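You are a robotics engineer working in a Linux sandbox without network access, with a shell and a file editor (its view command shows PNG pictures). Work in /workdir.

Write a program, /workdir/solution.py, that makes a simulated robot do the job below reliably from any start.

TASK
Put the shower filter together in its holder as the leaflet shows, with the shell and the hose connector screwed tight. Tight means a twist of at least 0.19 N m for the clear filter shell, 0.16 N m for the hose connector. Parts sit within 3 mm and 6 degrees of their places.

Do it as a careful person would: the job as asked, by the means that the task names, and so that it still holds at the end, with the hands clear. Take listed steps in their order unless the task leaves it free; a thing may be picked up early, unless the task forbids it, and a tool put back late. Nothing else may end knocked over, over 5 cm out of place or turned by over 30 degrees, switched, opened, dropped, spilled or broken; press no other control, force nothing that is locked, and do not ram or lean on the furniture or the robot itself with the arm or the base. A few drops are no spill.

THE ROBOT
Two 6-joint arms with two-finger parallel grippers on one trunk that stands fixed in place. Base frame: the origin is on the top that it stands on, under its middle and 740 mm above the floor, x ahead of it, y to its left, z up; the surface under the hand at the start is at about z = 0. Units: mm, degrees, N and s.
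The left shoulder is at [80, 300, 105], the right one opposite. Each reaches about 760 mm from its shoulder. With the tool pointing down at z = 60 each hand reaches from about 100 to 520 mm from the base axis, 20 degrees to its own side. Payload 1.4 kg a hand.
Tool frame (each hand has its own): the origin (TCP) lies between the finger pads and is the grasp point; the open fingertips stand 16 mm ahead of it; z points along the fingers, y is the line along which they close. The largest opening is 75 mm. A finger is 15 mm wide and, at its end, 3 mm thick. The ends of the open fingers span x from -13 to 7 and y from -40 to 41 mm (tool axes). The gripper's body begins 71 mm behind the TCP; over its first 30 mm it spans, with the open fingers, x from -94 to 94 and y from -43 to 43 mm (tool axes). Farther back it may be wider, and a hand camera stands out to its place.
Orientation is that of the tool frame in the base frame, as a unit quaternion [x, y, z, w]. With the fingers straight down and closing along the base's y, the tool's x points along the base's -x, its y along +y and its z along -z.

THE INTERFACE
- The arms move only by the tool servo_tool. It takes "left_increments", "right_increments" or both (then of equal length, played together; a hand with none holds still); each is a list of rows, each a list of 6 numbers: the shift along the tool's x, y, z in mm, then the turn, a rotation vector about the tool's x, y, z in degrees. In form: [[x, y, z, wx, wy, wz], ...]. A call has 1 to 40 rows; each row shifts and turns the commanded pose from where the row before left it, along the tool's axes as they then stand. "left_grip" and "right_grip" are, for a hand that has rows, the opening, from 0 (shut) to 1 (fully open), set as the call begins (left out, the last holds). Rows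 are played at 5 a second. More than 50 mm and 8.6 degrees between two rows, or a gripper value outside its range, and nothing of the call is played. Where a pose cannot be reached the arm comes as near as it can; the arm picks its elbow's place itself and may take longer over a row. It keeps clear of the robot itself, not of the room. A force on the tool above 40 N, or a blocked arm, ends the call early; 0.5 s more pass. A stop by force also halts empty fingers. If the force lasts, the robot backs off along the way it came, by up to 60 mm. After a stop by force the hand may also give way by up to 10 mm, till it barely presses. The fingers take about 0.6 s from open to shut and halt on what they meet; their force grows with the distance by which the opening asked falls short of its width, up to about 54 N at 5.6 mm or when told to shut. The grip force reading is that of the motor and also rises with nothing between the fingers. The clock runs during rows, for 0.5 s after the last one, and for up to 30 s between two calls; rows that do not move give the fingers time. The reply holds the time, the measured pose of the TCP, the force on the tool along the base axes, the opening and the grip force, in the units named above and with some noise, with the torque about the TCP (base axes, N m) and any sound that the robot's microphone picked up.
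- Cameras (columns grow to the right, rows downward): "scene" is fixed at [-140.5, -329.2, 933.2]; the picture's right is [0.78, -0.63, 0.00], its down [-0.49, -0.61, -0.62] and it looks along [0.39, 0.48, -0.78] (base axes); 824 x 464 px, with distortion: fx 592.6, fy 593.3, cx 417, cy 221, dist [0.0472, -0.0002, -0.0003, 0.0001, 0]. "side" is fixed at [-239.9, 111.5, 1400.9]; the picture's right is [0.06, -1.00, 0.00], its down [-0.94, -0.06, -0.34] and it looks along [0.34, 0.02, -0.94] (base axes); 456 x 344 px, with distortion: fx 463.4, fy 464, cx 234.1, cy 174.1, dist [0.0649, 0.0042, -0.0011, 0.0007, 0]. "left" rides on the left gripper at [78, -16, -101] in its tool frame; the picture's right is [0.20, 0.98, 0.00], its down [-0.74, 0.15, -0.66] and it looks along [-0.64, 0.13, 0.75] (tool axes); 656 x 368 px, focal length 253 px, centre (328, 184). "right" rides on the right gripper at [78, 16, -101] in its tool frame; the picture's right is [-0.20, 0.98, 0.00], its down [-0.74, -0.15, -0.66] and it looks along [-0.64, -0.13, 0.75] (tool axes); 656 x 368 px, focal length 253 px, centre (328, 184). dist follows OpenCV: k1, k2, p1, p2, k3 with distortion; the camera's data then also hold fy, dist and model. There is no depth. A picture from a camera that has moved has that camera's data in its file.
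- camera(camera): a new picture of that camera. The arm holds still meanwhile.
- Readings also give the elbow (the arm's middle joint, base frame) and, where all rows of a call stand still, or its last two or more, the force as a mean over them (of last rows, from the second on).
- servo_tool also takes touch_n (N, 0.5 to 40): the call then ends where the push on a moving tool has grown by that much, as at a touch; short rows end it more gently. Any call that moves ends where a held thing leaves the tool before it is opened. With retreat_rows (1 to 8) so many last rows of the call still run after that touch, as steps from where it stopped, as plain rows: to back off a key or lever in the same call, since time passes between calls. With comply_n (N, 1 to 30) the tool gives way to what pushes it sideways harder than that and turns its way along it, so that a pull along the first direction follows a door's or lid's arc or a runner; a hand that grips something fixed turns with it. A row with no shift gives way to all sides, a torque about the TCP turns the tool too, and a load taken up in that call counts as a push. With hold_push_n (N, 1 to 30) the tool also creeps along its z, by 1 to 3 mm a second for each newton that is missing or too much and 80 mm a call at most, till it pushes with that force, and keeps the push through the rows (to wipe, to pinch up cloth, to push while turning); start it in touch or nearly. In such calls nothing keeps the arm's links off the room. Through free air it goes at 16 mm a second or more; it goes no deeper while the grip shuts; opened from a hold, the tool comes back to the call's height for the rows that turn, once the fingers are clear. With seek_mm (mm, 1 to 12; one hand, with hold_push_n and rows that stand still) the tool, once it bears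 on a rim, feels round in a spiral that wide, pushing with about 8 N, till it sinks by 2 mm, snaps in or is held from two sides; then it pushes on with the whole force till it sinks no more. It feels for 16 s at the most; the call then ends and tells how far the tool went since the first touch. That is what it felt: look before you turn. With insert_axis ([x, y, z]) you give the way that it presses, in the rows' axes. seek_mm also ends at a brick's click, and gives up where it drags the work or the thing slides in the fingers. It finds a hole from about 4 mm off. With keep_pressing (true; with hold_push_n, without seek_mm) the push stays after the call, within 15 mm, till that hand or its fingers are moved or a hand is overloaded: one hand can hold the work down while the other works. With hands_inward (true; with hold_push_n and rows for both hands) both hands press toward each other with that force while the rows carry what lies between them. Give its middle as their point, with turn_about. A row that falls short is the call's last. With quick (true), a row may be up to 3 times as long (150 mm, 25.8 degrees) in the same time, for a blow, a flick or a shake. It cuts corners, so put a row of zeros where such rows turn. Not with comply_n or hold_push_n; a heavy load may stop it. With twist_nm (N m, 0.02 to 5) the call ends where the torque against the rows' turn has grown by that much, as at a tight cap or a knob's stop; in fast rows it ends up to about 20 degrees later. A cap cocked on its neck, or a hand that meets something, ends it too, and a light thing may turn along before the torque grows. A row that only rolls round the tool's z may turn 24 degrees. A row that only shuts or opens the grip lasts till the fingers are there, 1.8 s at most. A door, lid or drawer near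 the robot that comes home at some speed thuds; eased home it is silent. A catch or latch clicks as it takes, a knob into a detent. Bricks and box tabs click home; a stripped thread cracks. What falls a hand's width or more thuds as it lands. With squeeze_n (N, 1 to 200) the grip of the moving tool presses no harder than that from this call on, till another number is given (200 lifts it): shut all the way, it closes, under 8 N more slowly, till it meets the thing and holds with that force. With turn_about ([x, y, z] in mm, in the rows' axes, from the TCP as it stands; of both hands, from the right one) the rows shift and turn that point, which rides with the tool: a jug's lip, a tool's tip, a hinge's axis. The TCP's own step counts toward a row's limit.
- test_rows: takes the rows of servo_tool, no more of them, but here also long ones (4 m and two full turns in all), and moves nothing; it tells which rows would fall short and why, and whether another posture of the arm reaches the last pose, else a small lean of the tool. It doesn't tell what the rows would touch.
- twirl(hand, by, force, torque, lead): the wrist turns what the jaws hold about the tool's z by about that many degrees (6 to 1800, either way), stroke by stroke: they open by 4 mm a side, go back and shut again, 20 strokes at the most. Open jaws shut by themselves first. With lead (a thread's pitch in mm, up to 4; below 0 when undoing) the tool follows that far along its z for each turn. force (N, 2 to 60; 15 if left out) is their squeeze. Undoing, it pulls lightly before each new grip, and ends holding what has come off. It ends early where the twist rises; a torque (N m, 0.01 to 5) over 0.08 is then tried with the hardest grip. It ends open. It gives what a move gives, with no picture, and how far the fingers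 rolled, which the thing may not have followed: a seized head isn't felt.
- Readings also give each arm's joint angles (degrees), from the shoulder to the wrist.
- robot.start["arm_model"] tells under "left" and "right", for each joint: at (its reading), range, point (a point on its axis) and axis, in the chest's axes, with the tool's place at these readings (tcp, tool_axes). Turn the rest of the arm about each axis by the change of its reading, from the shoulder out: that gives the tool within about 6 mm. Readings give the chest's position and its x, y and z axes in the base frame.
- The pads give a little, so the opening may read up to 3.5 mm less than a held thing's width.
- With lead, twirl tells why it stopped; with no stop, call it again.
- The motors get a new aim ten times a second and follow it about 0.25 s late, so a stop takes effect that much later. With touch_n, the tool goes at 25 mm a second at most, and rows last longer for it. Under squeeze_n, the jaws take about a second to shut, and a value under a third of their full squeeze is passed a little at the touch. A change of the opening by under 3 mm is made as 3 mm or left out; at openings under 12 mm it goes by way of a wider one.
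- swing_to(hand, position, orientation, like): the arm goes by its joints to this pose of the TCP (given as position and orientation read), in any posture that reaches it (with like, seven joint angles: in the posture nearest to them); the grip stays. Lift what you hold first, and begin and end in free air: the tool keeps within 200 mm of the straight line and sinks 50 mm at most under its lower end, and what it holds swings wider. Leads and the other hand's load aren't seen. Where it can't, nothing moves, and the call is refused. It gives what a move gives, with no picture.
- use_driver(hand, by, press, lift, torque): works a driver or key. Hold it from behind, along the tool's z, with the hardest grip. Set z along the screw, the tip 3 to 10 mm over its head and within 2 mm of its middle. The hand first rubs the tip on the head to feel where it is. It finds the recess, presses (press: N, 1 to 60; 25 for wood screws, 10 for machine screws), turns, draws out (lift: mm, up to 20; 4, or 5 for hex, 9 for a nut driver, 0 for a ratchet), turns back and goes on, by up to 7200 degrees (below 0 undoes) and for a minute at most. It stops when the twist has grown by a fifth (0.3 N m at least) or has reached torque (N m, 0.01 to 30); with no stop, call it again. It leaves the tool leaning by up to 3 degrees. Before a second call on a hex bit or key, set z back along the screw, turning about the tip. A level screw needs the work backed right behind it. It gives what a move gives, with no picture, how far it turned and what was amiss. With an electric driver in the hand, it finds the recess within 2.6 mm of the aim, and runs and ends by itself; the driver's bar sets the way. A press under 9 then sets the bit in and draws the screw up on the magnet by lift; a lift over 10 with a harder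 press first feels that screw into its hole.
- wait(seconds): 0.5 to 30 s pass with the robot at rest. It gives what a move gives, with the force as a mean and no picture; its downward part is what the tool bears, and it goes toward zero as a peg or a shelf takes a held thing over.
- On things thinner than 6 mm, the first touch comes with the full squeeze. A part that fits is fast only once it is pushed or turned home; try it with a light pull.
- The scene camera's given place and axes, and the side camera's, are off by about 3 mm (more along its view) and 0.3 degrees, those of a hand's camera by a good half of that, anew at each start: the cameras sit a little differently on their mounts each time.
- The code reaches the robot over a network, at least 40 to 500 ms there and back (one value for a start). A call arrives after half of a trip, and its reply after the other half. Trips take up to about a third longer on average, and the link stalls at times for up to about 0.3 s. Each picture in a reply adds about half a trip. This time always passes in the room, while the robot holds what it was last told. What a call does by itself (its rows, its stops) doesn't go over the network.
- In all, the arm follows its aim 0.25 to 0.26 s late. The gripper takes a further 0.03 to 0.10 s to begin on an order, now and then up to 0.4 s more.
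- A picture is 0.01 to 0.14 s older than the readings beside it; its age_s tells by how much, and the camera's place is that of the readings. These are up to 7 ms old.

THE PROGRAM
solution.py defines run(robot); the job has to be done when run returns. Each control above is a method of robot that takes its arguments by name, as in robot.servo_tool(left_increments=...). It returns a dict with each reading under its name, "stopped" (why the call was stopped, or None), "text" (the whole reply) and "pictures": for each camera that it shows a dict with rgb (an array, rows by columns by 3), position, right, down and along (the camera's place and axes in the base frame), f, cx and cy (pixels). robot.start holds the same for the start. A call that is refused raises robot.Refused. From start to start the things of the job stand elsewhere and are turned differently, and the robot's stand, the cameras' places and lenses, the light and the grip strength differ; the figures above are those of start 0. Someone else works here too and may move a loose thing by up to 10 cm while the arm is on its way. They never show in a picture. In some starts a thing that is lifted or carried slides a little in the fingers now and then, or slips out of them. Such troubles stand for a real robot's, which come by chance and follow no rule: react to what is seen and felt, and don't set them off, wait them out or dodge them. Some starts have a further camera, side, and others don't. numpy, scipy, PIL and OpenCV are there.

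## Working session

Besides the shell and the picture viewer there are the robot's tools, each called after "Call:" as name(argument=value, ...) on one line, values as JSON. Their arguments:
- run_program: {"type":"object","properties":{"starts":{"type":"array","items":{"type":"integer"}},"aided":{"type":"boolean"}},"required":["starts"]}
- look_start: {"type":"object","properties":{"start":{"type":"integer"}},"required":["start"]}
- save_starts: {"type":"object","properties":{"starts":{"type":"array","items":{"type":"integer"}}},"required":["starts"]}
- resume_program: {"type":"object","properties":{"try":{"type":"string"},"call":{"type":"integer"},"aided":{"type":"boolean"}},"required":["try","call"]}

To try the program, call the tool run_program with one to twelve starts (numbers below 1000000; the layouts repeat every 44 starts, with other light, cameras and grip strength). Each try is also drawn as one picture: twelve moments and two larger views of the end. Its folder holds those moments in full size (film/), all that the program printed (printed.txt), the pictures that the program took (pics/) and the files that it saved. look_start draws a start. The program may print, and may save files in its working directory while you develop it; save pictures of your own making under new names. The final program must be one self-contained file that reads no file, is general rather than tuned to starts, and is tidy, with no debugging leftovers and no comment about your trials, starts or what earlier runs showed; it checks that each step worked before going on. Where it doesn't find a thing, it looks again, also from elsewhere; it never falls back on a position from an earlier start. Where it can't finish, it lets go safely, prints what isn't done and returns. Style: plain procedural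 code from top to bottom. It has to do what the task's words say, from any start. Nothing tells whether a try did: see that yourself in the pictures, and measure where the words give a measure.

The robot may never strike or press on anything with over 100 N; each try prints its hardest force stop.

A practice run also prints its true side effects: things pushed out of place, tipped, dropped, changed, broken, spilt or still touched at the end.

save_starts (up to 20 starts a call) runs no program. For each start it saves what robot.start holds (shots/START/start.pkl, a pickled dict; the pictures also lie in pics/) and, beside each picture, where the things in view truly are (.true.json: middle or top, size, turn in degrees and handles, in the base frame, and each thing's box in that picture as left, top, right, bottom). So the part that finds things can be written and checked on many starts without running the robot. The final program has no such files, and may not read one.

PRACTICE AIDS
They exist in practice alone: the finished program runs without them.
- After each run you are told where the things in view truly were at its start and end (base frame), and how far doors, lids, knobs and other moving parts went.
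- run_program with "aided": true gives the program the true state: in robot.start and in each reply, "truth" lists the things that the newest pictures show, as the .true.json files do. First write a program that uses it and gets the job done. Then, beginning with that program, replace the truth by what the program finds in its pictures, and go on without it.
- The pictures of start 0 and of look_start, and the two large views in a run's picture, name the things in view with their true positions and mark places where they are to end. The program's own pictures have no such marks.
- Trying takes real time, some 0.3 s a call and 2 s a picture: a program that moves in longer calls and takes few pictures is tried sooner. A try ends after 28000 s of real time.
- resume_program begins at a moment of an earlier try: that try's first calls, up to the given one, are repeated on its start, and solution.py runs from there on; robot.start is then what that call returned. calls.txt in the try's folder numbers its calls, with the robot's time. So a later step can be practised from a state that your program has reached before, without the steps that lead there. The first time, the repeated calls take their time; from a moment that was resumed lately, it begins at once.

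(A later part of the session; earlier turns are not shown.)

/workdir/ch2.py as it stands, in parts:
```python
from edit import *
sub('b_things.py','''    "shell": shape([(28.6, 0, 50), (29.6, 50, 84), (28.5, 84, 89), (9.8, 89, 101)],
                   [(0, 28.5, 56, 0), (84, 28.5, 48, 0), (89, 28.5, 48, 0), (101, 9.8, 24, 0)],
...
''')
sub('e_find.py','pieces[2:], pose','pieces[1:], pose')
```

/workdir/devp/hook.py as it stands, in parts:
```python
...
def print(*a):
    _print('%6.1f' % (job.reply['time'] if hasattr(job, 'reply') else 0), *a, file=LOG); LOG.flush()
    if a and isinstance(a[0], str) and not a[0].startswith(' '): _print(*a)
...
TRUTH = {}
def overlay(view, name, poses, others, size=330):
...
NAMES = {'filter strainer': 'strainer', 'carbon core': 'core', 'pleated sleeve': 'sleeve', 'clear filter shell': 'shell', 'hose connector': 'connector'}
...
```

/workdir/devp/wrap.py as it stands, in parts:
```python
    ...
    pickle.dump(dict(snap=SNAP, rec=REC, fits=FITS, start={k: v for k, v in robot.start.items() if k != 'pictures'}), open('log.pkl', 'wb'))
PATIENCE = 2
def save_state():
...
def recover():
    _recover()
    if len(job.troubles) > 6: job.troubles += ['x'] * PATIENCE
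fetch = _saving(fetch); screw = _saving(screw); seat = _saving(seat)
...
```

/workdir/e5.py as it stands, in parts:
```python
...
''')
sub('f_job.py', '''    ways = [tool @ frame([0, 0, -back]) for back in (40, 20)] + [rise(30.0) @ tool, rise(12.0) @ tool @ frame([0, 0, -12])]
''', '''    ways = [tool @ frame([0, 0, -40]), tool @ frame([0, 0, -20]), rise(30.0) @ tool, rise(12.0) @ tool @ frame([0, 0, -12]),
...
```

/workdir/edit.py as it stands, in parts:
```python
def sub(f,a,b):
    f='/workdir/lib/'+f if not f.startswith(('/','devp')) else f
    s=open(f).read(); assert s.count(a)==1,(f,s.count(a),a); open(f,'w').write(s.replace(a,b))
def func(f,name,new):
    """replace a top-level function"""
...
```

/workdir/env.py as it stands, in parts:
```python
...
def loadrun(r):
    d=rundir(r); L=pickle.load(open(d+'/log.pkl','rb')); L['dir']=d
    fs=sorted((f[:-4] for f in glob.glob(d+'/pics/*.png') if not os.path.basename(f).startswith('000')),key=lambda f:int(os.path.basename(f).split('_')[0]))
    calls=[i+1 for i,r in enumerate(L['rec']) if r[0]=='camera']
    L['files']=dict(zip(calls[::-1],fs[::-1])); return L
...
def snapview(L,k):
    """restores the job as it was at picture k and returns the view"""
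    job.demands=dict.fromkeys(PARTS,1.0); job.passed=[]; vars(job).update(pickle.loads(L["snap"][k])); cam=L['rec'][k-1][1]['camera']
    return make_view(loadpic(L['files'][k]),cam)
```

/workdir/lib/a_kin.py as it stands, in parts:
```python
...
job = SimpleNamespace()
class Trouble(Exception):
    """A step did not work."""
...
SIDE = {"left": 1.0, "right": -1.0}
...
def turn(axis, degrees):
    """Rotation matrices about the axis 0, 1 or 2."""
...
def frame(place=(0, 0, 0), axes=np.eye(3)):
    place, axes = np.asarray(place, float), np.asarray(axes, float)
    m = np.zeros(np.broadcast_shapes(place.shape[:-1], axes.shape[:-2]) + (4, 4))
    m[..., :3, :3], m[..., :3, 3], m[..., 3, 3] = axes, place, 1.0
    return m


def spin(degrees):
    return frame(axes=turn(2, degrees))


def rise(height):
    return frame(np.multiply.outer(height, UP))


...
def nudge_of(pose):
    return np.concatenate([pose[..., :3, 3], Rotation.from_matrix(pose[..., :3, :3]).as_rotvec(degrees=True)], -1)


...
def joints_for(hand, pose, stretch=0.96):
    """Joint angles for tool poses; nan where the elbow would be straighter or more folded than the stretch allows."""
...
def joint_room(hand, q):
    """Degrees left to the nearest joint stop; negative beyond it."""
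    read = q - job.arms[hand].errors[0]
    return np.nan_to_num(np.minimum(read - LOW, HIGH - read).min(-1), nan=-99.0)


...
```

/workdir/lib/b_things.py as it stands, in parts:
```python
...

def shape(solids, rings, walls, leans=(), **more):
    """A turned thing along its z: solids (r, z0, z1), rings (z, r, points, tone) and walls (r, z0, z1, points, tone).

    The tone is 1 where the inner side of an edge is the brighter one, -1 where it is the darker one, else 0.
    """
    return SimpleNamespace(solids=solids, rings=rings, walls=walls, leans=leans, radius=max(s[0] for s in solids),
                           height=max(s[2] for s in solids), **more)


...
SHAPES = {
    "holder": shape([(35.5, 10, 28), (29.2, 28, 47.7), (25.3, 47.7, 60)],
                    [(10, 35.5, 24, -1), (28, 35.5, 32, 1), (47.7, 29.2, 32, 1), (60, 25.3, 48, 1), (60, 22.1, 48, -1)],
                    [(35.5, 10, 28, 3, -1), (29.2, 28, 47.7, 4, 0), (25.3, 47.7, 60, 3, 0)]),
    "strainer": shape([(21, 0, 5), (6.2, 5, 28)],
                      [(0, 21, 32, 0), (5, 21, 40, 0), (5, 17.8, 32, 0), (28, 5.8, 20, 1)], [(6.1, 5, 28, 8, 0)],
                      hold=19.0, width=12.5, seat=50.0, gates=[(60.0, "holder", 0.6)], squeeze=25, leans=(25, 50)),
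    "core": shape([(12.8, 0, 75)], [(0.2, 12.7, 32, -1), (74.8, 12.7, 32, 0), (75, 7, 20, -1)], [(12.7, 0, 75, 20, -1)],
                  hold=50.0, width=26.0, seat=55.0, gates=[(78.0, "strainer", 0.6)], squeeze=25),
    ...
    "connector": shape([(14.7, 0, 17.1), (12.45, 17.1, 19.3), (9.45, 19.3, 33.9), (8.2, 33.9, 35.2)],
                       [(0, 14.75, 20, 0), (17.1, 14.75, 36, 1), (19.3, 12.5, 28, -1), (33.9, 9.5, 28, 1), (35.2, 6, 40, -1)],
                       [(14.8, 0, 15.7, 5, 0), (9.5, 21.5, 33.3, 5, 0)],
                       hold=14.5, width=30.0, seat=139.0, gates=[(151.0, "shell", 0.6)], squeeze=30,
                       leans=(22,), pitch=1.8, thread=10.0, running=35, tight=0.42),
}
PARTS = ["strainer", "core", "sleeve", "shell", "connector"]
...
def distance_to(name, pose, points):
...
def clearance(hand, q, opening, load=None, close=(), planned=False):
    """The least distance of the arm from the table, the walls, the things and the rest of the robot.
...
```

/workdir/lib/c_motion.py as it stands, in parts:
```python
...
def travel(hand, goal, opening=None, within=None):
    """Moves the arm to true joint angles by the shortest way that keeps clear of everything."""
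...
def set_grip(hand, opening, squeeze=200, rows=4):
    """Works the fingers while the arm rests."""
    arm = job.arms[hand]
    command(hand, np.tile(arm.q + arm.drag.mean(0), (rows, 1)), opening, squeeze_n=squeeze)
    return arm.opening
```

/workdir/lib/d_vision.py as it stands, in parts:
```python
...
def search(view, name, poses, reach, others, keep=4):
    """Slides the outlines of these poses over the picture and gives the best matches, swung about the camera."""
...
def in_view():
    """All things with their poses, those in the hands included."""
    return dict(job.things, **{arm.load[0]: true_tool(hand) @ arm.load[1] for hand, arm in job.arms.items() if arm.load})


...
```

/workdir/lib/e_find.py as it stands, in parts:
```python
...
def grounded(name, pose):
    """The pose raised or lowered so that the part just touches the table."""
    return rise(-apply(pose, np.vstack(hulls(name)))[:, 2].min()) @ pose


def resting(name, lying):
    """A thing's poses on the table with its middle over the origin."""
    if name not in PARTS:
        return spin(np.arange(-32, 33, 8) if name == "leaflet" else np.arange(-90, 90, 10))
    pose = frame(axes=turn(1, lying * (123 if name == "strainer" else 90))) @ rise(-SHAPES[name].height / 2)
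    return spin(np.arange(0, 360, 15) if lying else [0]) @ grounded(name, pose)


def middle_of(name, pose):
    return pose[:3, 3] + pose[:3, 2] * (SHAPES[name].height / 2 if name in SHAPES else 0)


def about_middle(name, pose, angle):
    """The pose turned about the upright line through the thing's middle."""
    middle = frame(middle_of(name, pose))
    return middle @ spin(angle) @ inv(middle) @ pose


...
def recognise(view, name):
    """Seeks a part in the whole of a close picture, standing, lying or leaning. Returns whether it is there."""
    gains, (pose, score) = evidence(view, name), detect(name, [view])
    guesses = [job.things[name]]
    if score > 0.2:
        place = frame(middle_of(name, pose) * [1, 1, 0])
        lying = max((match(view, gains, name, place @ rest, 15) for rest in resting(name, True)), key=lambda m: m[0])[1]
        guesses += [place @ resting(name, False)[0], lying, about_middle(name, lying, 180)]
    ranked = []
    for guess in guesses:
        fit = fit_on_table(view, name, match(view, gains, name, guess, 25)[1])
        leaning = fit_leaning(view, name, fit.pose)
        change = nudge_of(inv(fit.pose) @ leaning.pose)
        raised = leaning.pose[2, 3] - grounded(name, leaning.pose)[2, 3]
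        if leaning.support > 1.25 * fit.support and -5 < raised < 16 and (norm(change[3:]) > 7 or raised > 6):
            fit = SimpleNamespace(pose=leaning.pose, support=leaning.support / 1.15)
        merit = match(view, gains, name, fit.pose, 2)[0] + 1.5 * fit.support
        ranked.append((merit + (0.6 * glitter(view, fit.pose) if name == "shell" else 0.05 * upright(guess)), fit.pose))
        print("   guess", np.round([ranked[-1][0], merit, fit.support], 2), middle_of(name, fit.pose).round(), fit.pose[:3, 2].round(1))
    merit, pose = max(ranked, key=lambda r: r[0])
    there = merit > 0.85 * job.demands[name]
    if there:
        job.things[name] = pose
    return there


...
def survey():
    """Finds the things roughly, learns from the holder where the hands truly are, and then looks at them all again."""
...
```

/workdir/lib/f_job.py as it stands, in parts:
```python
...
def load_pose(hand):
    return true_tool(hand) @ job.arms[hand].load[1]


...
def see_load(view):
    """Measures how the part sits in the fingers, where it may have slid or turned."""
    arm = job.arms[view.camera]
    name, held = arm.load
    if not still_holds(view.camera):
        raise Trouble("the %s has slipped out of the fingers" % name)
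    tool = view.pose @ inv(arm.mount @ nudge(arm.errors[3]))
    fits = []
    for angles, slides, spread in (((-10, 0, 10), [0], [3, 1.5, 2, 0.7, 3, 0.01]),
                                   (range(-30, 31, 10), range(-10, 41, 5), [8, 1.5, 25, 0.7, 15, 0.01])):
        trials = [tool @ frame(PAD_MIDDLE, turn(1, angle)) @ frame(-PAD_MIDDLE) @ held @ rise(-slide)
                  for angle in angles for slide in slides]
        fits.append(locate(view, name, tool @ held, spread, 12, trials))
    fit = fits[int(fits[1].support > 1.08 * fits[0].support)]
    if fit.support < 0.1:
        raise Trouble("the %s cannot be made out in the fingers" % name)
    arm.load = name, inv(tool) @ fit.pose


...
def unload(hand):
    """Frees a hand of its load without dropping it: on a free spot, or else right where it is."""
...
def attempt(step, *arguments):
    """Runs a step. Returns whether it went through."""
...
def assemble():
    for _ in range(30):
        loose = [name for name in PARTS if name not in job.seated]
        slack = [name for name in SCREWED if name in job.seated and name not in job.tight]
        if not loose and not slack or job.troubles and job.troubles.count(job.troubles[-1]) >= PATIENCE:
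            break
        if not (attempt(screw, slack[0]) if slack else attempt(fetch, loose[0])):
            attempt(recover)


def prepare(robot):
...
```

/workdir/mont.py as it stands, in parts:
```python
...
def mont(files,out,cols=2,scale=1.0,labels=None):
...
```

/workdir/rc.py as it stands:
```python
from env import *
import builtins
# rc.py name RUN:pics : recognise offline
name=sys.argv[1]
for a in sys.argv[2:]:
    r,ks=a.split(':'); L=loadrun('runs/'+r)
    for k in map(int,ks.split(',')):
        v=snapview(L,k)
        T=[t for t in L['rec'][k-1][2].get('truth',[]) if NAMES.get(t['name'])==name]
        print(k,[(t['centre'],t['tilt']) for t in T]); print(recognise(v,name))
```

```bash
cd /workdir && cp -r lib lib_030 && cat > e1.py <<'E'
from edit import *
sub('b_things.py','def shape(solids, rings, walls, leans=(), **more):','def shape(solids, rings, walls, leans=(), lies=(90,), **more):')
sub('b_things.py','''    The tone is 1 where the inner side of an edge is the brighter one, -1 where it is the darker one, else 0.
    """
    return SimpleNamespace(solids=solids, rings=rings, walls=walls, leans=leans, radius=max(s[0] for s in solids),
                           height=max(s[2] for s in solids), **more)''','''    The tone is 1 where the inner side of an edge is the brighter one, -1 where it is the darker one, else 0.
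    Leans are the angles from which it rights itself, lies those at which it rests when it has fallen over.
    """
    return SimpleNamespace(solids=solids, rings=rings, walls=walls, leans=leans, lies=lies,
                           radius=max(s[0] for s in solids), height=max(s[2] for s in solids), **more)''')
sub('b_things.py','''gates=[(60.0, "holder", 0.6)], squeeze=25, leans=(25, 50)),''','''gates=[(60.0, "holder", 0.6)], squeeze=25,
                      leans=(25, 50), lies=(123,)),''')
sub('b_things.py','leans=(22,), pitch','leans=(20, 32), lies=(108, 90), pitch')
func('e_find.py','resting','''
def resting(name, lying):
    """A thing's poses on the table with its middle over the origin."""
    if name not in PARTS:
        return spin(np.arange(-32, 33, 8) if name == "leaflet" else np.arange(-90, 90, 10))
    poses = frame(axes=turn(1, SHAPES[name].lies if lying else [0])) @ rise(-SHAPES[name].height / 2)
    return np.concatenate([spin(np.arange(0, 360, 15) if lying else [0]) @ grounded(name, pose) for pose in poses])
''')
sub('e_find.py','''        guesses += [place @ resting(name, False)[0], lying, about_middle(name, lying, 180)]
''','''        guesses += [place @ resting(name, False)[0], lying, about_middle(name, lying, 180)]
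        if name in ("strainer", "connector"):  # Their patches of colour hardly tell which way they point.
            guesses += [grounded(name, pose) for pose in search(view, name, place @ resting(name, True), 16, in_view())]
''')
sub('f_job.py','''    fit = fits[int(fits[1].support > 1.08 * fits[0].support)]
''','''    turned = norm(nudge_of(inv(fits[0].pose) @ fits[1].pose)[3:])
    fit = fits[int(fits[1].support > (1.08 + 0.025 * turned) * fits[0].support)]
''')
E
python3 e1.py; grep -n "detect connector" runs/024_start16/log.txt runs/030_start1606/log.txt runs/030_start8/log.txt | cut -c1-200
```

```text
runs/024_start16/log.txt:28: 735.4   detect connector pic 61 ['left'] 0.77 (array([247., -74.,  18.]), array([0., 0., 1.])) [([246.0, -76.0, 18.0], 0)]
runs/024_start16/log.txt:59: 777.3   detect connector pic 82 ['scene', 'side'] 0.96 (array([ 249., -114.,   15.]), array([0.1, 1. , 0. ])) [([256.0, -111.0, 14.0], 108)]
runs/024_start16/log.txt:61: 784.4   detect connector pic 84 ['right'] 0.44 (array([ 259., -112.,   15.]), array([ 0., -1.,  0.])) [([256.0, -111.0, 14.0], 108)]
runs/024_start16/log.txt:74: 791.6   detect connector pic 86 ['right'] 0.24 (array([532., 332.,  15.]), array([-0.3,  1. ,  0. ])) [([256.0, -111.0, 14.0], 108)]
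runs/024_start16/log.txt:75: 803.5   detect connector pic 89 ['right'] 0.60 (array([ 262., -113.,   15.]), array([ 0.3, -1. ,  0. ])) [([256.0, -111.0, 14.0], 108)]
runs/024_start16/log.txt:77: 808.8   detect connector pic 91 ['right'] 0.74 (array([ 258., -109.,   15.]), array([ 0.3, -1. ,  0. ])) [([256.0, -111.0, 14.0], 108)]
runs/024_start16/log.txt:107: 872.5   detect connector pic 117 ['right'] 0.64 (array([ 338., -204.,   18.]), array([0., 0., 1.])) [([336.0, -206.0, 18.0], 0)]
runs/024_start16/log.txt:138: 900.4   detect connector pic 132 ['scene', 'side'] 1.28 (array([ 339., -231.,   15.]), array([0.2, 1. , 0. ])) [([335.0, -232.0, 15.0], 90)]
runs/024_start16/log.txt:140: 906.6   detect connector pic 134 ['right'] 0.47 (array([ 336., -228.,   15.]), array([-0.3, -1. ,  0. ])) [([335.0, -232.0, 15.0], 90)]
runs/024_start16/log.txt:153: 915.1   detect connector pic 136 ['right'] 0.60 (array([ 339., -235.,   15.]), array([-0.3, -1. ,  0. ])) [([335.0, -232.0, 15.0], 90)]
runs/024_start16/log.txt:155: 920.1   detect connector pic 138 ['right'] 0.53 (array([ 338., -229.,   15.]), array([-0.3, -1. ,  0. ])) [([335.0, -232.0, 15.0], 90)]
runs/024_start16/log.txt:185: 982.0   detect connector pic 163 ['right'] 0.68 (array([ 347., -202.,   18.]), array([0., 0., 1.])) [([344.0, -203.0, 18.0], 0)]
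runs/030_start1606/log.txt:7:   9.0   detect connector pic 4 ['scene', 'side', 'scene', 'side'] 2.74 (array([ 371., -180.,   15.]), array([ 1. , -0.3,  0. ])) [([371.0, -181.0, 18.0], 0)]
runs/030_start1606/log.txt:27: 102.1   detect connector pic 27 ['scene', 'side', 'scene', 'side', 'right', 'left'] 4.24 (array([ 373., -178.,   18.]), array([0., 0., 1.])) [([371.0, -181.0, 18.0], 0)]
runs/030_start1606/log.txt:87: 143.3   detect connector pic 34 ['right'] 0.70 (array([ 373., -181.,   18.]), array([0., 0., 1.])) [([371.0, -181.0, 18.0], 0)]
runs/030_start1606/log.txt:725: 986.9   detect connector pic 406 ['right'] 0.70 (array([ 372., -181.,   18.]), array([0., 0., 1.])) [([371.0, -181.0, 18.0], 0)]
runs/030_start1606/log.txt:763:1020.6   detect connector pic 424 ['scene', 'side'] 1.24 (array([ 396., -217.,   15.]), array([-0.8, -0.5,  0. ])) [([397.0, -232.0, 14.0], 108)]
runs/030_start1606/log.txt:765:1027.2   detect connector pic 426 ['right'] 0.43 (array([ 396., -232.,   15.]), array([ 0.2, -1. ,  0. ])) [([397.0, -232.0, 14.0], 108)]
runs/030_start1606/log.txt:778:1040.3   detect connector pic 429 ['left'] 0.80 (array([ 402., -226.,   15.]), array([ 0.2, -1. ,  0. ])) [([397.0, -232.0, 14.0], 108)]
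runs/030_start1606/log.txt:780:1053.3   detect connector pic 432 ['right'] 0.51 (array([ 396., -233.,   15.]), array([ 0.5, -0.9,  0. ])) [([397.0, -232.0, 14.0], 108)]
runs/030_start1606/log.txt:793:1061.6   detect connector pic 434 ['right'] 0.69 (array([ 399., -238.,   15.]), array([ 0.2, -1. ,  0. ])) [([397.0, -232.0, 14.0], 108)]
runs/030_start1606/log.txt:795:1067.4   detect connector pic 436 ['right'] 0.83 (array([ 401., -236.,   15.]), array([ 0.4, -0.9,  0. ])) [([397.0, -232.0, 14.0], 108)]
runs/030_start8/log.txt:7:   8.8   detect connector pic 4 ['scene', 'side', 'scene', 'side'] 2.03 (array([ 409., -201.,   15.]), array([ 0.8, -0.6,  0. ])) [([408.0, -192.0, 18.0], 0)]
runs/030_start8/log.txt:27:  95.6   detect connector pic 27 ['scene', 'side', 'scene', 'side', 'right', 'left'] 2.02 (array([ 419., -194.,   15.]), array([ 0.8, -0.6,  0. ])) [([408.0, -192.0, 18.0], 
runs/030_start8/log.txt:72: 132.3   detect connector pic 34 ['right'] 0.67 (array([ 420., -192.,   18.]), array([0., 0., 1.])) [([408.0, -192.0, 18.0], 0)]
runs/030_start8/log.txt:543: 848.8   detect connector pic 376 ['right'] 0.78 (array([ 421., -191.,   18.]), array([0., 0., 1.])) [([408.0, -192.0, 18.0], 0)]
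runs/030_start8/log.txt:581: 885.7   detect connector pic 395 ['scene', 'side'] 0.66 (array([ 436., -131.,   15.]), array([-0.9, -0.3,  0. ])) [([431.0, -131.0, 14.0], 108)]
runs/030_start8/log.txt:583: 893.1   detect connector pic 397 ['right'] 0.58 (array([ 439., -130.,   18.]), array([0., 0., 1.])) [([431.0, -131.0, 14.0], 108)]
```

```bash
cd /workdir && export OMP_NUM_THREADS=1; time python3 rc.py connector 024_start16:84,91,134,136,138,61,117,163 030_start1606:426,432,436,406 030_start8:397,376 2>&1 | cut -c1-150
```

```text
84 [([256.0, -111.0, 14.0], 108)]
   guess [0.46 0.46 0.13] [ 256. -103.   18.] [ 0.1  0.9 -0.4]
   guess [0.61 0.56 0.11] [ 258. -104.   20.] [-0.2 -0.2  1. ]
   guess [0.86 0.86 0.26] [ 258. -111.   16.] [ 0.3 -0.9 -0.3]
   guess [0.4  0.4  0.15] [ 268. -108.   15.] [-0.2  0.9 -0.3]
   guess [0.86 0.86 0.26] [ 258. -111.   16.] [ 0.3 -0.9 -0.3]
   guess [0.72 0.72 0.18] [ 259. -111.   13.] [ 0.2 -1.   0. ]
   guess [0.86 0.86 0.26] [ 258. -111.   15.] [ 0.3 -0.9 -0.3]
   guess [0.71 0.71 0.18] [ 259. -111.   13.] [ 0.2 -1.   0. ]
True
91 [([256.0, -111.0, 14.0], 108)]
   guess [1.03 1.03 0.19] [ 257. -110.   17.] [ 0.3 -0.9 -0.3]
   guess [0.92 0.87 0.14] [ 256. -104.   24.] [-0.  -0.5  0.9]
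   guess [0.95 0.95 0.14] [ 258. -109.   15.] [ 0.2 -1.   0. ]
   guess [0.85 0.85 0.18] [ 258. -101.   11.] [-0.1  1.  -0.1]
   guess [1.06 1.06 0.22] [ 257. -110.   16.] [ 0.3 -0.9 -0.3]
   guess [1.06 1.06 0.22] [ 257. -110.   16.] [ 0.3 -0.9 -0.3]
   guess [1.01 1.01 0.19] [ 257. -111.   19.] [ 0.3 -0.9 -0.4]
   guess [0.96 0.96 0.16] [ 257. -108.   14.] [ 0.4 -0.9 -0.3]
True
134 [([335.0, -232.0, 15.0], 90)]
   guess [0.52 0.52 0.16] [ 339. -226.   14.] [ 0.2  1.  -0. ]
   guess [0.65 0.6  0.11] [ 339. -221.   17.] [-0.  0.  1.]
   guess [0.74 0.74 0.16] [ 336. -227.   15.] [-0.1 -0.9 -0.3]
   guess [0.46 0.46 0.14] [ 337. -227.   15.] [-0.   1.  -0.3]
   guess [0.85 0.85 0.23] [ 336. -229.   14.] [-0.2 -1.   0. ]
   guess [0.84 0.84 0.23] [ 336. -229.   14.] [-0.2 -1.   0. ]
   guess [0.37 0.37 0.12] [ 337. -223.   16.] [-0.9  0.3 -0.3]
   guess [0.36 0.36 0.12] [ 337. -223.   16.] [-0.9  0.3 -0.3]
True
136 [([335.0, -232.0, 15.0], 90)]
Traceback (most recent call last):
  File "/workdir/rc.py", line 10, in <module>
    print(k,[(t['centre'],t['tilt']) for t in T]); print(recognise(v,name))
                                                         ~~~~~~~~~^^^^^^^^
  File "/workdir/lib/e_find.py", line 242, in recognise
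    guesses = [job.things[name]]
               ~~~~~~~~~~^^^^^^
KeyError: 'connector'
real	0m6.046s
user	0m5.797s
sys	0m0.127s
```

```bash
cd /workdir && cat > rc2.py <<'E'
from env import *
name=sys.argv[1]; ims=[];lab=[]
import io,contextlib
for a in sys.argv[2:]:
    r,ks=a.split(':'); L=loadrun('runs/'+r)
    for k in map(int,ks.split(',')):
        v=snapview(L,k)
        T=[t for t in L['rec'][k-1][2].get('truth',[]) if NAMES.get(t['name'])==name]
        if name not in job.things: continue
        b=io.StringIO()
        with contextlib.redirect_stdout(b): ok=recognise(v,name)
        print(k,[(t['centre'],t['tilt']) for t in T],ok,sorted(b.getvalue().strip('\n').split('\n'))[-1])
        ims.append(overlay(v,name,[job.things[name]],{},400)); lab.append(f'{r} {k} {ok}')
mont(ims,'v/a.png',4,labels=lab)
E
OMP_NUM_THREADS=1 python3 rc2.py connector 024_start16:84,91,134,138,61,117 030_start1606:426,432,436,406 030_start8:397,376 2>&1 | cut -c1-150
```

```text
84 [([256.0, -111.0, 14.0], 108)] True    guess [0.86 0.86 0.26] [ 258. -111.   16.] [ 0.3 -0.9 -0.3]
91 [([256.0, -111.0, 14.0], 108)] True    guess [1.06 1.06 0.22] [ 257. -110.   16.] [ 0.3 -0.9 -0.3]
134 [([335.0, -232.0, 15.0], 90)] True    guess [0.85 0.85 0.23] [ 336. -229.   14.] [-0.2 -1.   0. ]
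138 [([335.0, -232.0, 15.0], 90)] True    guess [1.16 1.16 0.42] [ 336. -230.   16.] [-0.3 -1.   0. ]
61 [([246.0, -76.0, 18.0], 0)] True    guess [1.52 1.47 0.46] [245. -73.  20.] [-0. -0.  1.]
117 [([336.0, -206.0, 18.0], 0)] True    guess [1.41 1.36 0.46] [ 337. -204.   19.] [0. 0. 1.]
426 [([397.0, -232.0, 14.0], 108)] False    guess [0.77 0.77 0.22] [ 397. -233.   13.] [ 0.4 -0.9 -0.3]
432 [([397.0, -232.0, 14.0], 108)] True    guess [0.92 0.92 0.28] [ 398. -234.   13.] [ 0.4 -0.9 -0.3]
436 [([397.0, -232.0, 14.0], 108)] True    guess [1.12 1.12 0.21] [ 399. -235.   13.] [ 0.4 -0.9 -0.3]
406 [([371.0, -181.0, 18.0], 0)] True    guess [1.57 1.52 0.55] [ 371. -181.   18.] [0. 0. 1.]
397 [([431.0, -131.0, 14.0], 108)] True    guess [1.03 1.03 0.33] [ 444. -131.   13.] [ 0.9 -0.1 -0.3]
376 [([408.0, -192.0, 18.0], 0)] True    guess [1.47 1.42 0.45] [ 420. -192.   18.] [ 0. -0.  1.]
```

View /workdir/v/a.png

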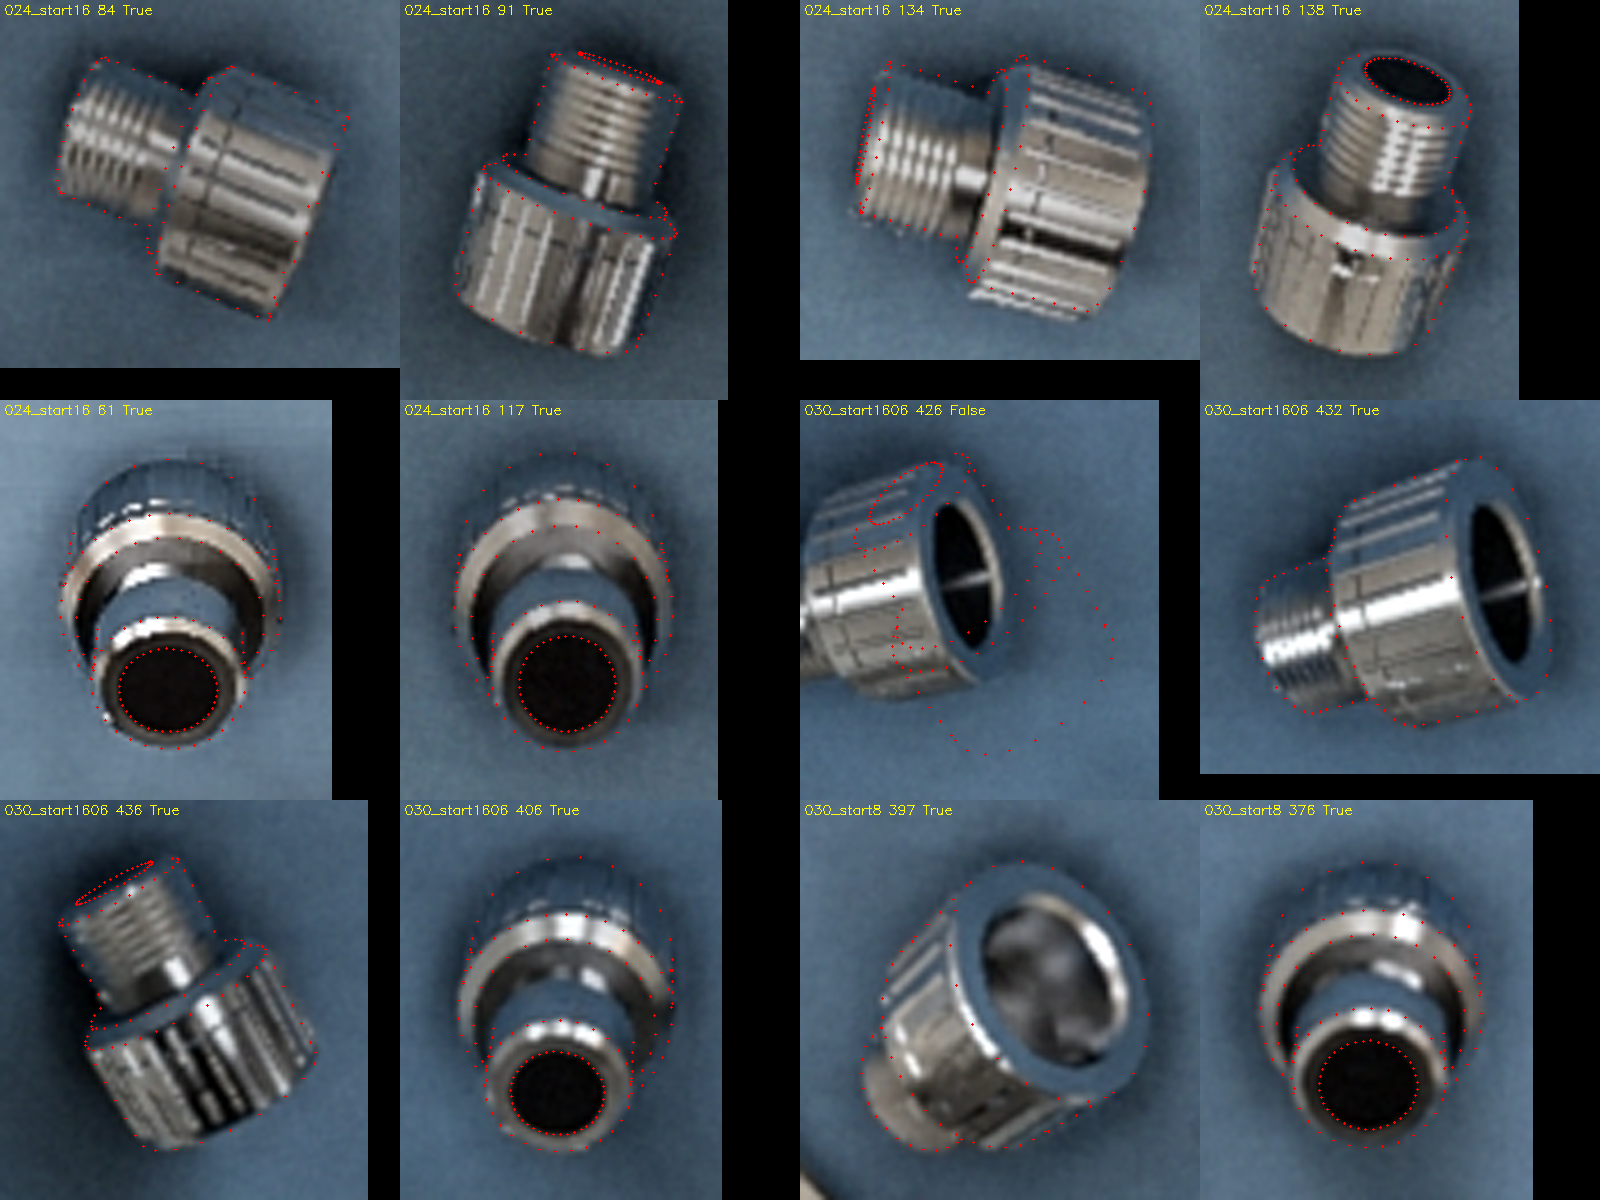

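```bash
cd /workdir && cat > e1.py <<'E'
from edit import *
sub('b_things.py','''[(0, 14.75, 20, 0), (17.1, 14.75, 36, 1), (19.3, 12.5, 28, -1), (33.9, 9.5, 28, 1), (35.2, 6, 40, -1)],''','''[(0, 14.75, 20, 0), (0, 9.6, 28, 0), (17.1, 14.75, 36, 1), (19.3, 12.5, 28, -1), (33.9, 9.5, 28, 1),
                        (35.2, 6, 40, -1)],''')
E
python3 e1.py; OMP_NUM_THREADS=1 python3 rc2.py connector 024_start16:84,91,134,138,61,117 030_start1606:426,432,436,406 030_start8:397,376 2>&1 | cut -c1-150; cat devp/x2.py
```

```text
84 [([256.0, -111.0, 14.0], 108)] True    guess [0.89 0.89 0.29] [ 258. -111.   17.] [ 0.3 -0.9 -0.3]
91 [([256.0, -111.0, 14.0], 108)] True    guess [1.06 1.06 0.22] [ 257. -110.   16.] [ 0.3 -0.9 -0.3]
134 [([335.0, -232.0, 15.0], 90)] True    guess [0.85 0.85 0.23] [ 336. -229.   14.] [-0.2 -1.   0. ]
138 [([335.0, -232.0, 15.0], 90)] True    guess [1.16 1.16 0.42] [ 336. -230.   16.] [-0.3 -1.   0. ]
61 [([246.0, -76.0, 18.0], 0)] True    guess [1.52 1.47 0.46] [245. -73.  20.] [-0. -0.  1.]
117 [([336.0, -206.0, 18.0], 0)] True    guess [1.41 1.36 0.46] [ 337. -204.   19.] [0. 0. 1.]
426 [([397.0, -232.0, 14.0], 108)] True    guess [0.87 0.87 0.28] [ 398. -234.   12.] [ 0.4 -0.9 -0.3]
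432 [([397.0, -232.0, 14.0], 108)] True    guess [0.94 0.94 0.27] [ 398. -235.   12.] [ 0.4 -0.9 -0.3]
436 [([397.0, -232.0, 14.0], 108)] True    guess [1.12 1.12 0.21] [ 399. -235.   13.] [ 0.4 -0.9 -0.3]
406 [([371.0, -181.0, 18.0], 0)] True    guess [1.57 1.52 0.55] [ 371. -181.   18.] [0. 0. 1.]
397 [([431.0, -131.0, 14.0], 108)] True    guess [0.91 0.91 0.24] [ 445. -131.   12.] [ 0.9 -0.1 -0.3]
376 [([408.0, -192.0, 18.0], 0)] True    guess [1.47 1.42 0.45] [ 420. -192.   18.] [ 0. -0.  1.]
_stay = stay
def stay(hand):
    a = job.arms[hand]; q = a.q.copy(); t = job.reply['time']
    _stay(hand)
    print('  STAY', hand, a.astray, (a.q - q).round(2), 'dt', job.reply['time'] - t, a.drag.round(2).tolist())
def exp():
    for a in job.arms.values(): a.astray = False
    screw('shell')
    for h, a in job.arms.items(): print(h, a.drag.round(2).tolist())
    assemble()
    for h, a in job.arms.items(): print(h, a.drag.round(2).tolist())
    print(job.seated, job.tight)
def run(robot): resume(robot, '023_start16', 224, exp)
```

```bash
cd /workdir && cat > d3.py <<'E'
import glob,re,numpy as np,collections
out=collections.defaultdict(list)
for d in sorted(glob.glob('runs/02[1-9]*')+glob.glob('runs/030*')):
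    cur=None
    for l in list(open(d+'/log.txt'))+['>>']:
        if ' detect ' in l or '>>' in l:
            if cur and cur[3]:
                m,p=max(cur[3],key=lambda x:x[0]); out[cur[0]].append((round(float(np.linalg.norm(p[:2]-cur[2][:2]))),m,d[5:],cur[1]))
            cur=None
            m=re.search(r'detect (\w+) pic (\d+) .*\[\(\[([-\d., ]+)\], (\d+)',l)
            if m: cur=[m[1],m[2],np.array(eval(m[3])),[]]
        elif ' guess ' in l and cur:
            m=re.search(r'guess \[\s*([-\d.]+).*?\] \[(.*?)\]',l); cur[3].append((float(m[1]),np.array(list(map(float,m[2].split())))))
for n,v in out.items():
    print(n,'far',sorted([x for x in v if x[0]>30],key=lambda x:-x[1])[:10]); print('   near low',sorted([x for x in v if x[0]<=30],key=lambda x:x[1])[:8])
E
python3 d3.py
```

```text
core far [(844, 0.33, '028_start28', '38'), (768, 0.27, '026_start21', '52'), (750, 0.27, '026_start21', '104'), (298, -0.27, '026_start21', '44'), (293, -0.33, '026_start21', '96')]
   near low [(8, 0.65, '026_start21', '92'), (8, 0.71, '028_start34', '93'), (5, 0.73, '021_start9', '90'), (6, 0.74, '028_start34', '31'), (8, 0.76, '028_start34', '89'), (7, 0.8, '028_start34', '42'), (11, 0.84, '026_start21', '113'), (5, 0.89, '021_start9', '95')]
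shell far [(397, 0.88, '026_start22', '42'), (458, 0.87, '022_start5', '158'), (437, 0.81, '026_start22', '48'), (465, 0.67, '026_start22', '44'), (492, 0.62, '021_start1', '166'), (550, 0.61, '022_start5', '166'), (568, 0.59, '022_start5', '161'), (781, 0.45, '022_start1', '462'), (31, 0.22, '026_start59', '27'), (709, 0.09, '026_start22', '31')]
   near low [(21, 0.17, '021_start4', '216'), (25, 0.52, '022_start5', '197'), (7, 0.67, '022_start1', '300'), (8, 0.68, '022_start1', '250'), (7, 0.68, '022_start1', '397'), (7, 0.69, '022_start1', '223'), (12, 0.7, '021_start1', '405'), (7, 0.7, '022_start1', '424')]
connector far [(86, 0.1, '030_start1505', '37'), (441, -0.0, '026_start18', '27')]
   near low [(1, 0.59, '024_start16', '84'), (2, 0.66, '030_start1606', '426'), (4, 0.79, '030_start1606', '432'), (11, 0.84, '024_start16', '134'), (4, 0.97, '023_start42', '342'), (2, 1.0, '024_start16', '91'), (13, 1.0, '030_start8', '397'), (3, 1.01, '023_start15', '32')]
sleeve far [(236, 1.08, '026_start20', '67'), (235, 1.06, '026_start20', '91'), (226, 0.99, '026_start20', '56'), (226, 0.97, '026_start20', '85'), (223, 0.97, '026_start20', '97'), (352, 0.95, '026_start22', '118'), (249, 0.92, '026_start20', '79'), (387, 0.9, '026_start59', '143'), (225, 0.89, '026_start20', '73'), (387, 0.88, '026_start59', '127')]
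   near low [(3, 0.76, '023_start15', '150'), (3, 0.81, '023_start15', '37'), (6, 0.92, '026_start22', '27'), (4, 0.92, '026_start37', '142'), (2, 0.94, '026_start22', '126'), (14, 0.95, '021_start13', '106'), (4, 0.96, '030_start1303', '35'), (14, 0.97, '022_start13', '147')]
strainer far [(64, 0.17, '021_start5', '284'), (60, 0.13, '021_start5', '235')]
   near low [(4, 1.06, '027_start20', '39'), (6, 1.12, '023_start14', '43'), (8, 1.2, '021_start4', '62'), (11, 1.29, '022_start13', '31'), (4, 1.3, '023_start16', '37'), (5, 1.31, '023_start15', '26'), (21, 1.34, '029_start2', '38'), (4, 1.37, '021_start5', '54')]
```

```bash
cd /workdir && cat > e1.py <<'E'
from edit import *
sub('b_things.py','leans=(), lies=(90,), **more):','leans=(), lies=(90,), likeness=0.85, **more):')
sub('b_things.py','''    Leans are the angles from which it rights itself, lies those at which it rests when it has fallen over.
''','''    Leans are the angles from which it rights itself, lies those at which it rests when it has fallen over.
    The likeness is what a close picture has to show of it.
''')
sub('b_things.py','leans=leans, lies=lies,\n','leans=leans, lies=lies, likeness=likeness,\n')
sub('b_things.py','lies=(108, 90), pitch','lies=(108, 90), likeness=0.72, pitch')
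sub('e_find.py','merit > 0.85 * job.demands[name]','merit > SHAPES[name].likeness * job.demands[name]')
sub('f_job.py','''    for _ in range(30):
        loose''','''    for _ in range(45):
        loose''')
sub('devp/wrap.py','PATIENCE = 2','PATIENCE = 4')
sub('devp/wrap.py','> 6: job.troubles','> 12: job.troubles')
E
python3 e1.py
cat > devp/drop.py <<'E'
LIST = ['connector', 'strainer', 'connector', 'strainer', 'connector', 'strainer']
RNG = np.random.default_rng(int(time.time()))
DROPS = [0]
def seat(hand):
    arm = job.arms[hand]; name = arm.load[0]
    t = [t for n, t in TRUTH.items() if NAMES.get(n) == name]
    print('  READY', name, middle_of(name, load_pose(hand)).round(), round(float(np.degrees(np.arccos(load_pose(hand)[2, 2])))), t and (t[0]['centre'], t[0]['tilt']))
    DROPS[0] += 1
    for _ in range(300):
        h = job.things['holder'][:3, 3]; s = RNG.uniform(0, 0.8)
        place = load_pose(hand)[:3, 3] * (1 - s) + h * s + RNG.normal(0, 40, 3); place[2] = RNG.uniform(50, 170)
        pose = frame(place, turn(2, RNG.uniform(0, 360)) @ turn(1, RNG.uniform(15, 60)) @ turn(2, RNG.uniform(0, 360))) @ inv(arm.load[1])
        q = joints_for(hand, pose)
        if joint_room(hand, q) > 8 and pose[2, 2] < -0.6 and clearance(hand, q, 75, arm.load) > 25 and min(distance_to(o, p, place * [1, 1, 0]) for o, p in job.things.items()) > 45 and 170 < place[0] < 480 and abs(place[1]) < 420:
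            break
    travel(hand, q)
    job.last_seen[name] = place; arm.load = None
    set_grip(hand, 75, rows=6)
    job.tried[name] = []
    raise Trouble('dropped on purpose')
def exp(robot):
    prepare(robot); survey()
    for k, name in enumerate(LIST):
        for n in range(8):
            before = DROPS[0]
            if not attempt(fetch, name):
                for hand in SIDE: unload(hand)
            if DROPS[0] > before: break
        print('ROUND', k, name, 'fetches', n + 1, DROPS[0] > before)
_run = exp
LIST = LIST + ['connector', 'strainer']
E
python3 build.py devp/hook.py devp/wrap.py devp/drop.py
```

```text
1977 lines
```

Call:
run_program(starts=[8,1606,2,13], aided=true)

```text
start 8: the program ran to its end; ended at 1296 s after 639 calls; force stops 0; side effects: none; picture: runs/031_start8/film.png
truly, at the start (base frame, mm): filter strainer middle [295.0, -396.0, 14.0], turned -29.0 degrees; carbon core middle [374.0, 81.0, 38.0], turned 138.0 degrees; pleated sleeve middle [204.0, -239.0, 38.0], turned -4.0 degrees; clear filter shell middle [389.0, 248.0, 29.0], turned 23.0 degrees; hose connector middle [408.0, -192.0, 18.0], turned 169.0 degrees; leaflet middle [606.0, 23.0, 133.0], turned -100.0 degrees
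truly, at the end (base frame, mm): filter strainer middle [318.0, -111.0, 14.0], turned 61.0 degrees; carbon core middle [374.0, 81.0, 38.0], turned 138.0 degrees; pleated sleeve middle [204.0, -239.0, 38.0], turned -4.0 degrees; clear filter shell middle [389.0, 248.0, 29.0], turned 23.0 degrees; hose connector middle [386.0, -303.0, 18.0], turned -79.0 degrees; leaflet middle [606.0, 23.0, 133.0], turned -100.0 degrees
Trouble: dropped on purpose
ROUND 0 connector fetches 1 True
Trouble: dropped on purpose
ROUND 1 strainer fetches 1 True
Trouble: the connector has moved
Trouble: the connector has moved
Trouble: stopped in row 5 (right hand): the held thing left the tool; the commanded pose is now the measured one
ROUND 2 connector fetches 8 False
Trouble: dropped on purpose
ROUND 3 strainer fetches 1 True
ROUND 4 connector fetches 8 False
Trouble: stopped in row 20 (right hand): the held thing left the tool; the commanded pose is now the measured one
ROUND 5 strainer fetches 1 True
ROUND 6 connector fetches 8 False
Trouble: dropped on purpose
ROUND 7 strainer fetches 1 True

start 1606: the program ran to its end; ended at 867 s after 350 calls; force stops 0; side effects: none; picture: runs/031_start1606/film.png
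truly, at the start (base frame, mm): filter strainer middle [203.0, -232.0, 14.0], turned -28.0 degrees; carbon core middle [333.0, 180.0, 38.0], turned 69.0 degrees; pleated sleeve middle [342.0, -332.0, 38.0], turned -29.0 degrees; clear filter shell middle [189.0, 159.0, 29.0], turned 81.0 degrees; hose connector middle [371.0, -181.0, 18.0], turned 78.0 degrees; leaflet middle [619.0, -119.0, 133.0], turned -95.0 degrees
truly, at the end (base frame, mm): filter strainer middle [174.0, -96.0, 14.0], turned -178.0 degrees; carbon core middle [333.0, 180.0, 38.0], turned 69.0 degrees; pleated sleeve middle [342.0, -332.0, 38.0], turned -29.0 degrees; clear filter shell middle [189.0, 159.0, 29.0], turned 81.0 degrees; hose connector middle [372.0, -277.0, 14.0], turned -164.0 degrees; leaflet middle [619.0, -119.0, 133.0], turned -95.0 degrees
Trouble: dropped on purpose
ROUND 0 connector fetches 1 True
Trouble: dropped on purpose
ROUND 1 strainer fetches 1 True
Trouble: stopped in row 7 (right hand): the held thing left the tool; the commanded pose is now the measured one
Trouble: dropped on purpose
ROUND 2 connector fetches 3 True
Trouble: dropped on purpose
ROUND 3 strainer fetches 1 True
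Trouble: stopped in row 24 (right hand): the held thing left the tool; the commanded pose is now the measured one
Trouble: dropped on purpose
ROUND 4 connector fetches 4 True
Trouble: stopped in row 20 (right hand): the held thing left the tool; the commanded pose is now the measured one
ROUND 5 strainer fetches 1 True
Trouble: stopped in row 5 (right hand): the held thing left the tool; the commanded pose is now the measured one
Trouble: dropped on purpose
ROUND 6 connector fetches 3 True
Trouble: dropped on purpose
ROUND 7 strainer fetches 1 True

start 2: the program ran to its end; ended at 1062 s after 360 calls; force stops 0; side effects: sf inlet was dropped, not set down; picture: runs/031_start2/film.png
truly, at the start (base frame, mm): filter strainer middle [216.0, -373.0, 14.0], turned 1.0 degrees; carbon core middle [306.0, -123.0, 38.0], turned -140.0 degrees; pleated sleeve middle [298.0, -263.0, 38.0], turned 92.0 degrees; clear filter shell middle [263.0, 100.0, 29.0], turned 141.0 degrees; hose connector middle [43.0, -108.0, 18.0], turned -85.0 degrees; leaflet middle [500.0, -48.0, 133.0], turned -85.0 degrees
truly, at the end (base frame, mm): filter strainer middle [222.0, -139.0, 14.0], turned 55.0 degrees; carbon core middle [306.0, -123.0, 38.0], turned -140.0 degrees; pleated sleeve middle [312.0, -386.0, 38.0], turned -7.0 degrees; clear filter shell middle [263.0, 100.0, 29.0], turned 141.0 degrees; hose connector middle [157.0, 146.0, 15.0], turned 149.0 degrees; leaflet middle [500.0, -48.0, 133.0], turned -85.0 degrees
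Trouble: dropped on purpose
ROUND 0 connector fetches 1 True
Trouble: dropped on purpose
ROUND 1 strainer fetches 1 True
Trouble: dropped on purpose
ROUND 2 connector fetches 3 True
Trouble: dropped on purpose
ROUND 3 strainer fetches 1 True
Trouble: the connector has moved
Trouble: the connector has moved
Trouble: the fingers missed the connector
Trouble: the connector has moved
Trouble: the connector has moved
Trouble: the fingers missed the connector
Trouble: no hand can take the connector
Trouble: the connector is nowhere to be seen
ROUND 4 connector fetches 8 False
Trouble: dropped on purpose
ROUND 5 strainer fetches 1 True
Trouble: dropped on purpose
ROUND 6 connector fetches 1 True
Trouble: dropped on purpose
ROUND 7 strainer fetches 1 True

start 13: the program ran to its end; ended at 905 s after 322 calls; force stops 0; side effects: none; picture: runs/031_start13/film.png
truly, at the start (base frame, mm): filter strainer middle [315.0, -73.0, 14.0], turned -175.0 degrees; carbon core middle [337.0, 218.0, 38.0], turned -169.0 degrees; pleated sleeve middle [306.0, 126.0, 38.0], turned 47.0 degrees; clear filter shell middle [159.0, 37.0, 29.0], turned -140.0 degrees; hose connector middle [212.0, -160.0, 18.0], turned 175.0 degrees; leaflet middle [613.0, 93.0, 133.0], turned -80.0 degrees
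truly, at the end (base frame, mm): filter strainer middle [405.0, 45.0, 12.0], turned -20.0 degrees; carbon core middle [337.0, 218.0, 38.0], turned -169.0 degrees; pleated sleeve middle [306.0, 126.0, 38.0], turned 47.0 degrees; clear filter shell middle [159.0, 37.0, 29.0], turned -140.0 degrees; hose connector middle [306.0, 252.0, 14.0], turned 174.0 degrees; leaflet middle [613.0, 93.0, 133.0], turned -80.0 degrees
Trouble: dropped on purpose
ROUND 0 connector fetches 1 True
Trouble: dropped on purpose
ROUND 1 strainer fetches 1 True
Trouble: dropped on purpose
ROUND 2 connector fetches 2 True
Trouble: dropped on purpose
ROUND 3 strainer fetches 1 True
Trouble: dropped on purpose
ROUND 4 connector fetches 2 True
Trouble: dropped on purpose
ROUND 5 strainer fetches 1 True
Trouble: dropped on purpose
ROUND 6 connector fetches 3 True
Trouble: dropped on purpose
ROUND 7 strainer fetches 1 True
```

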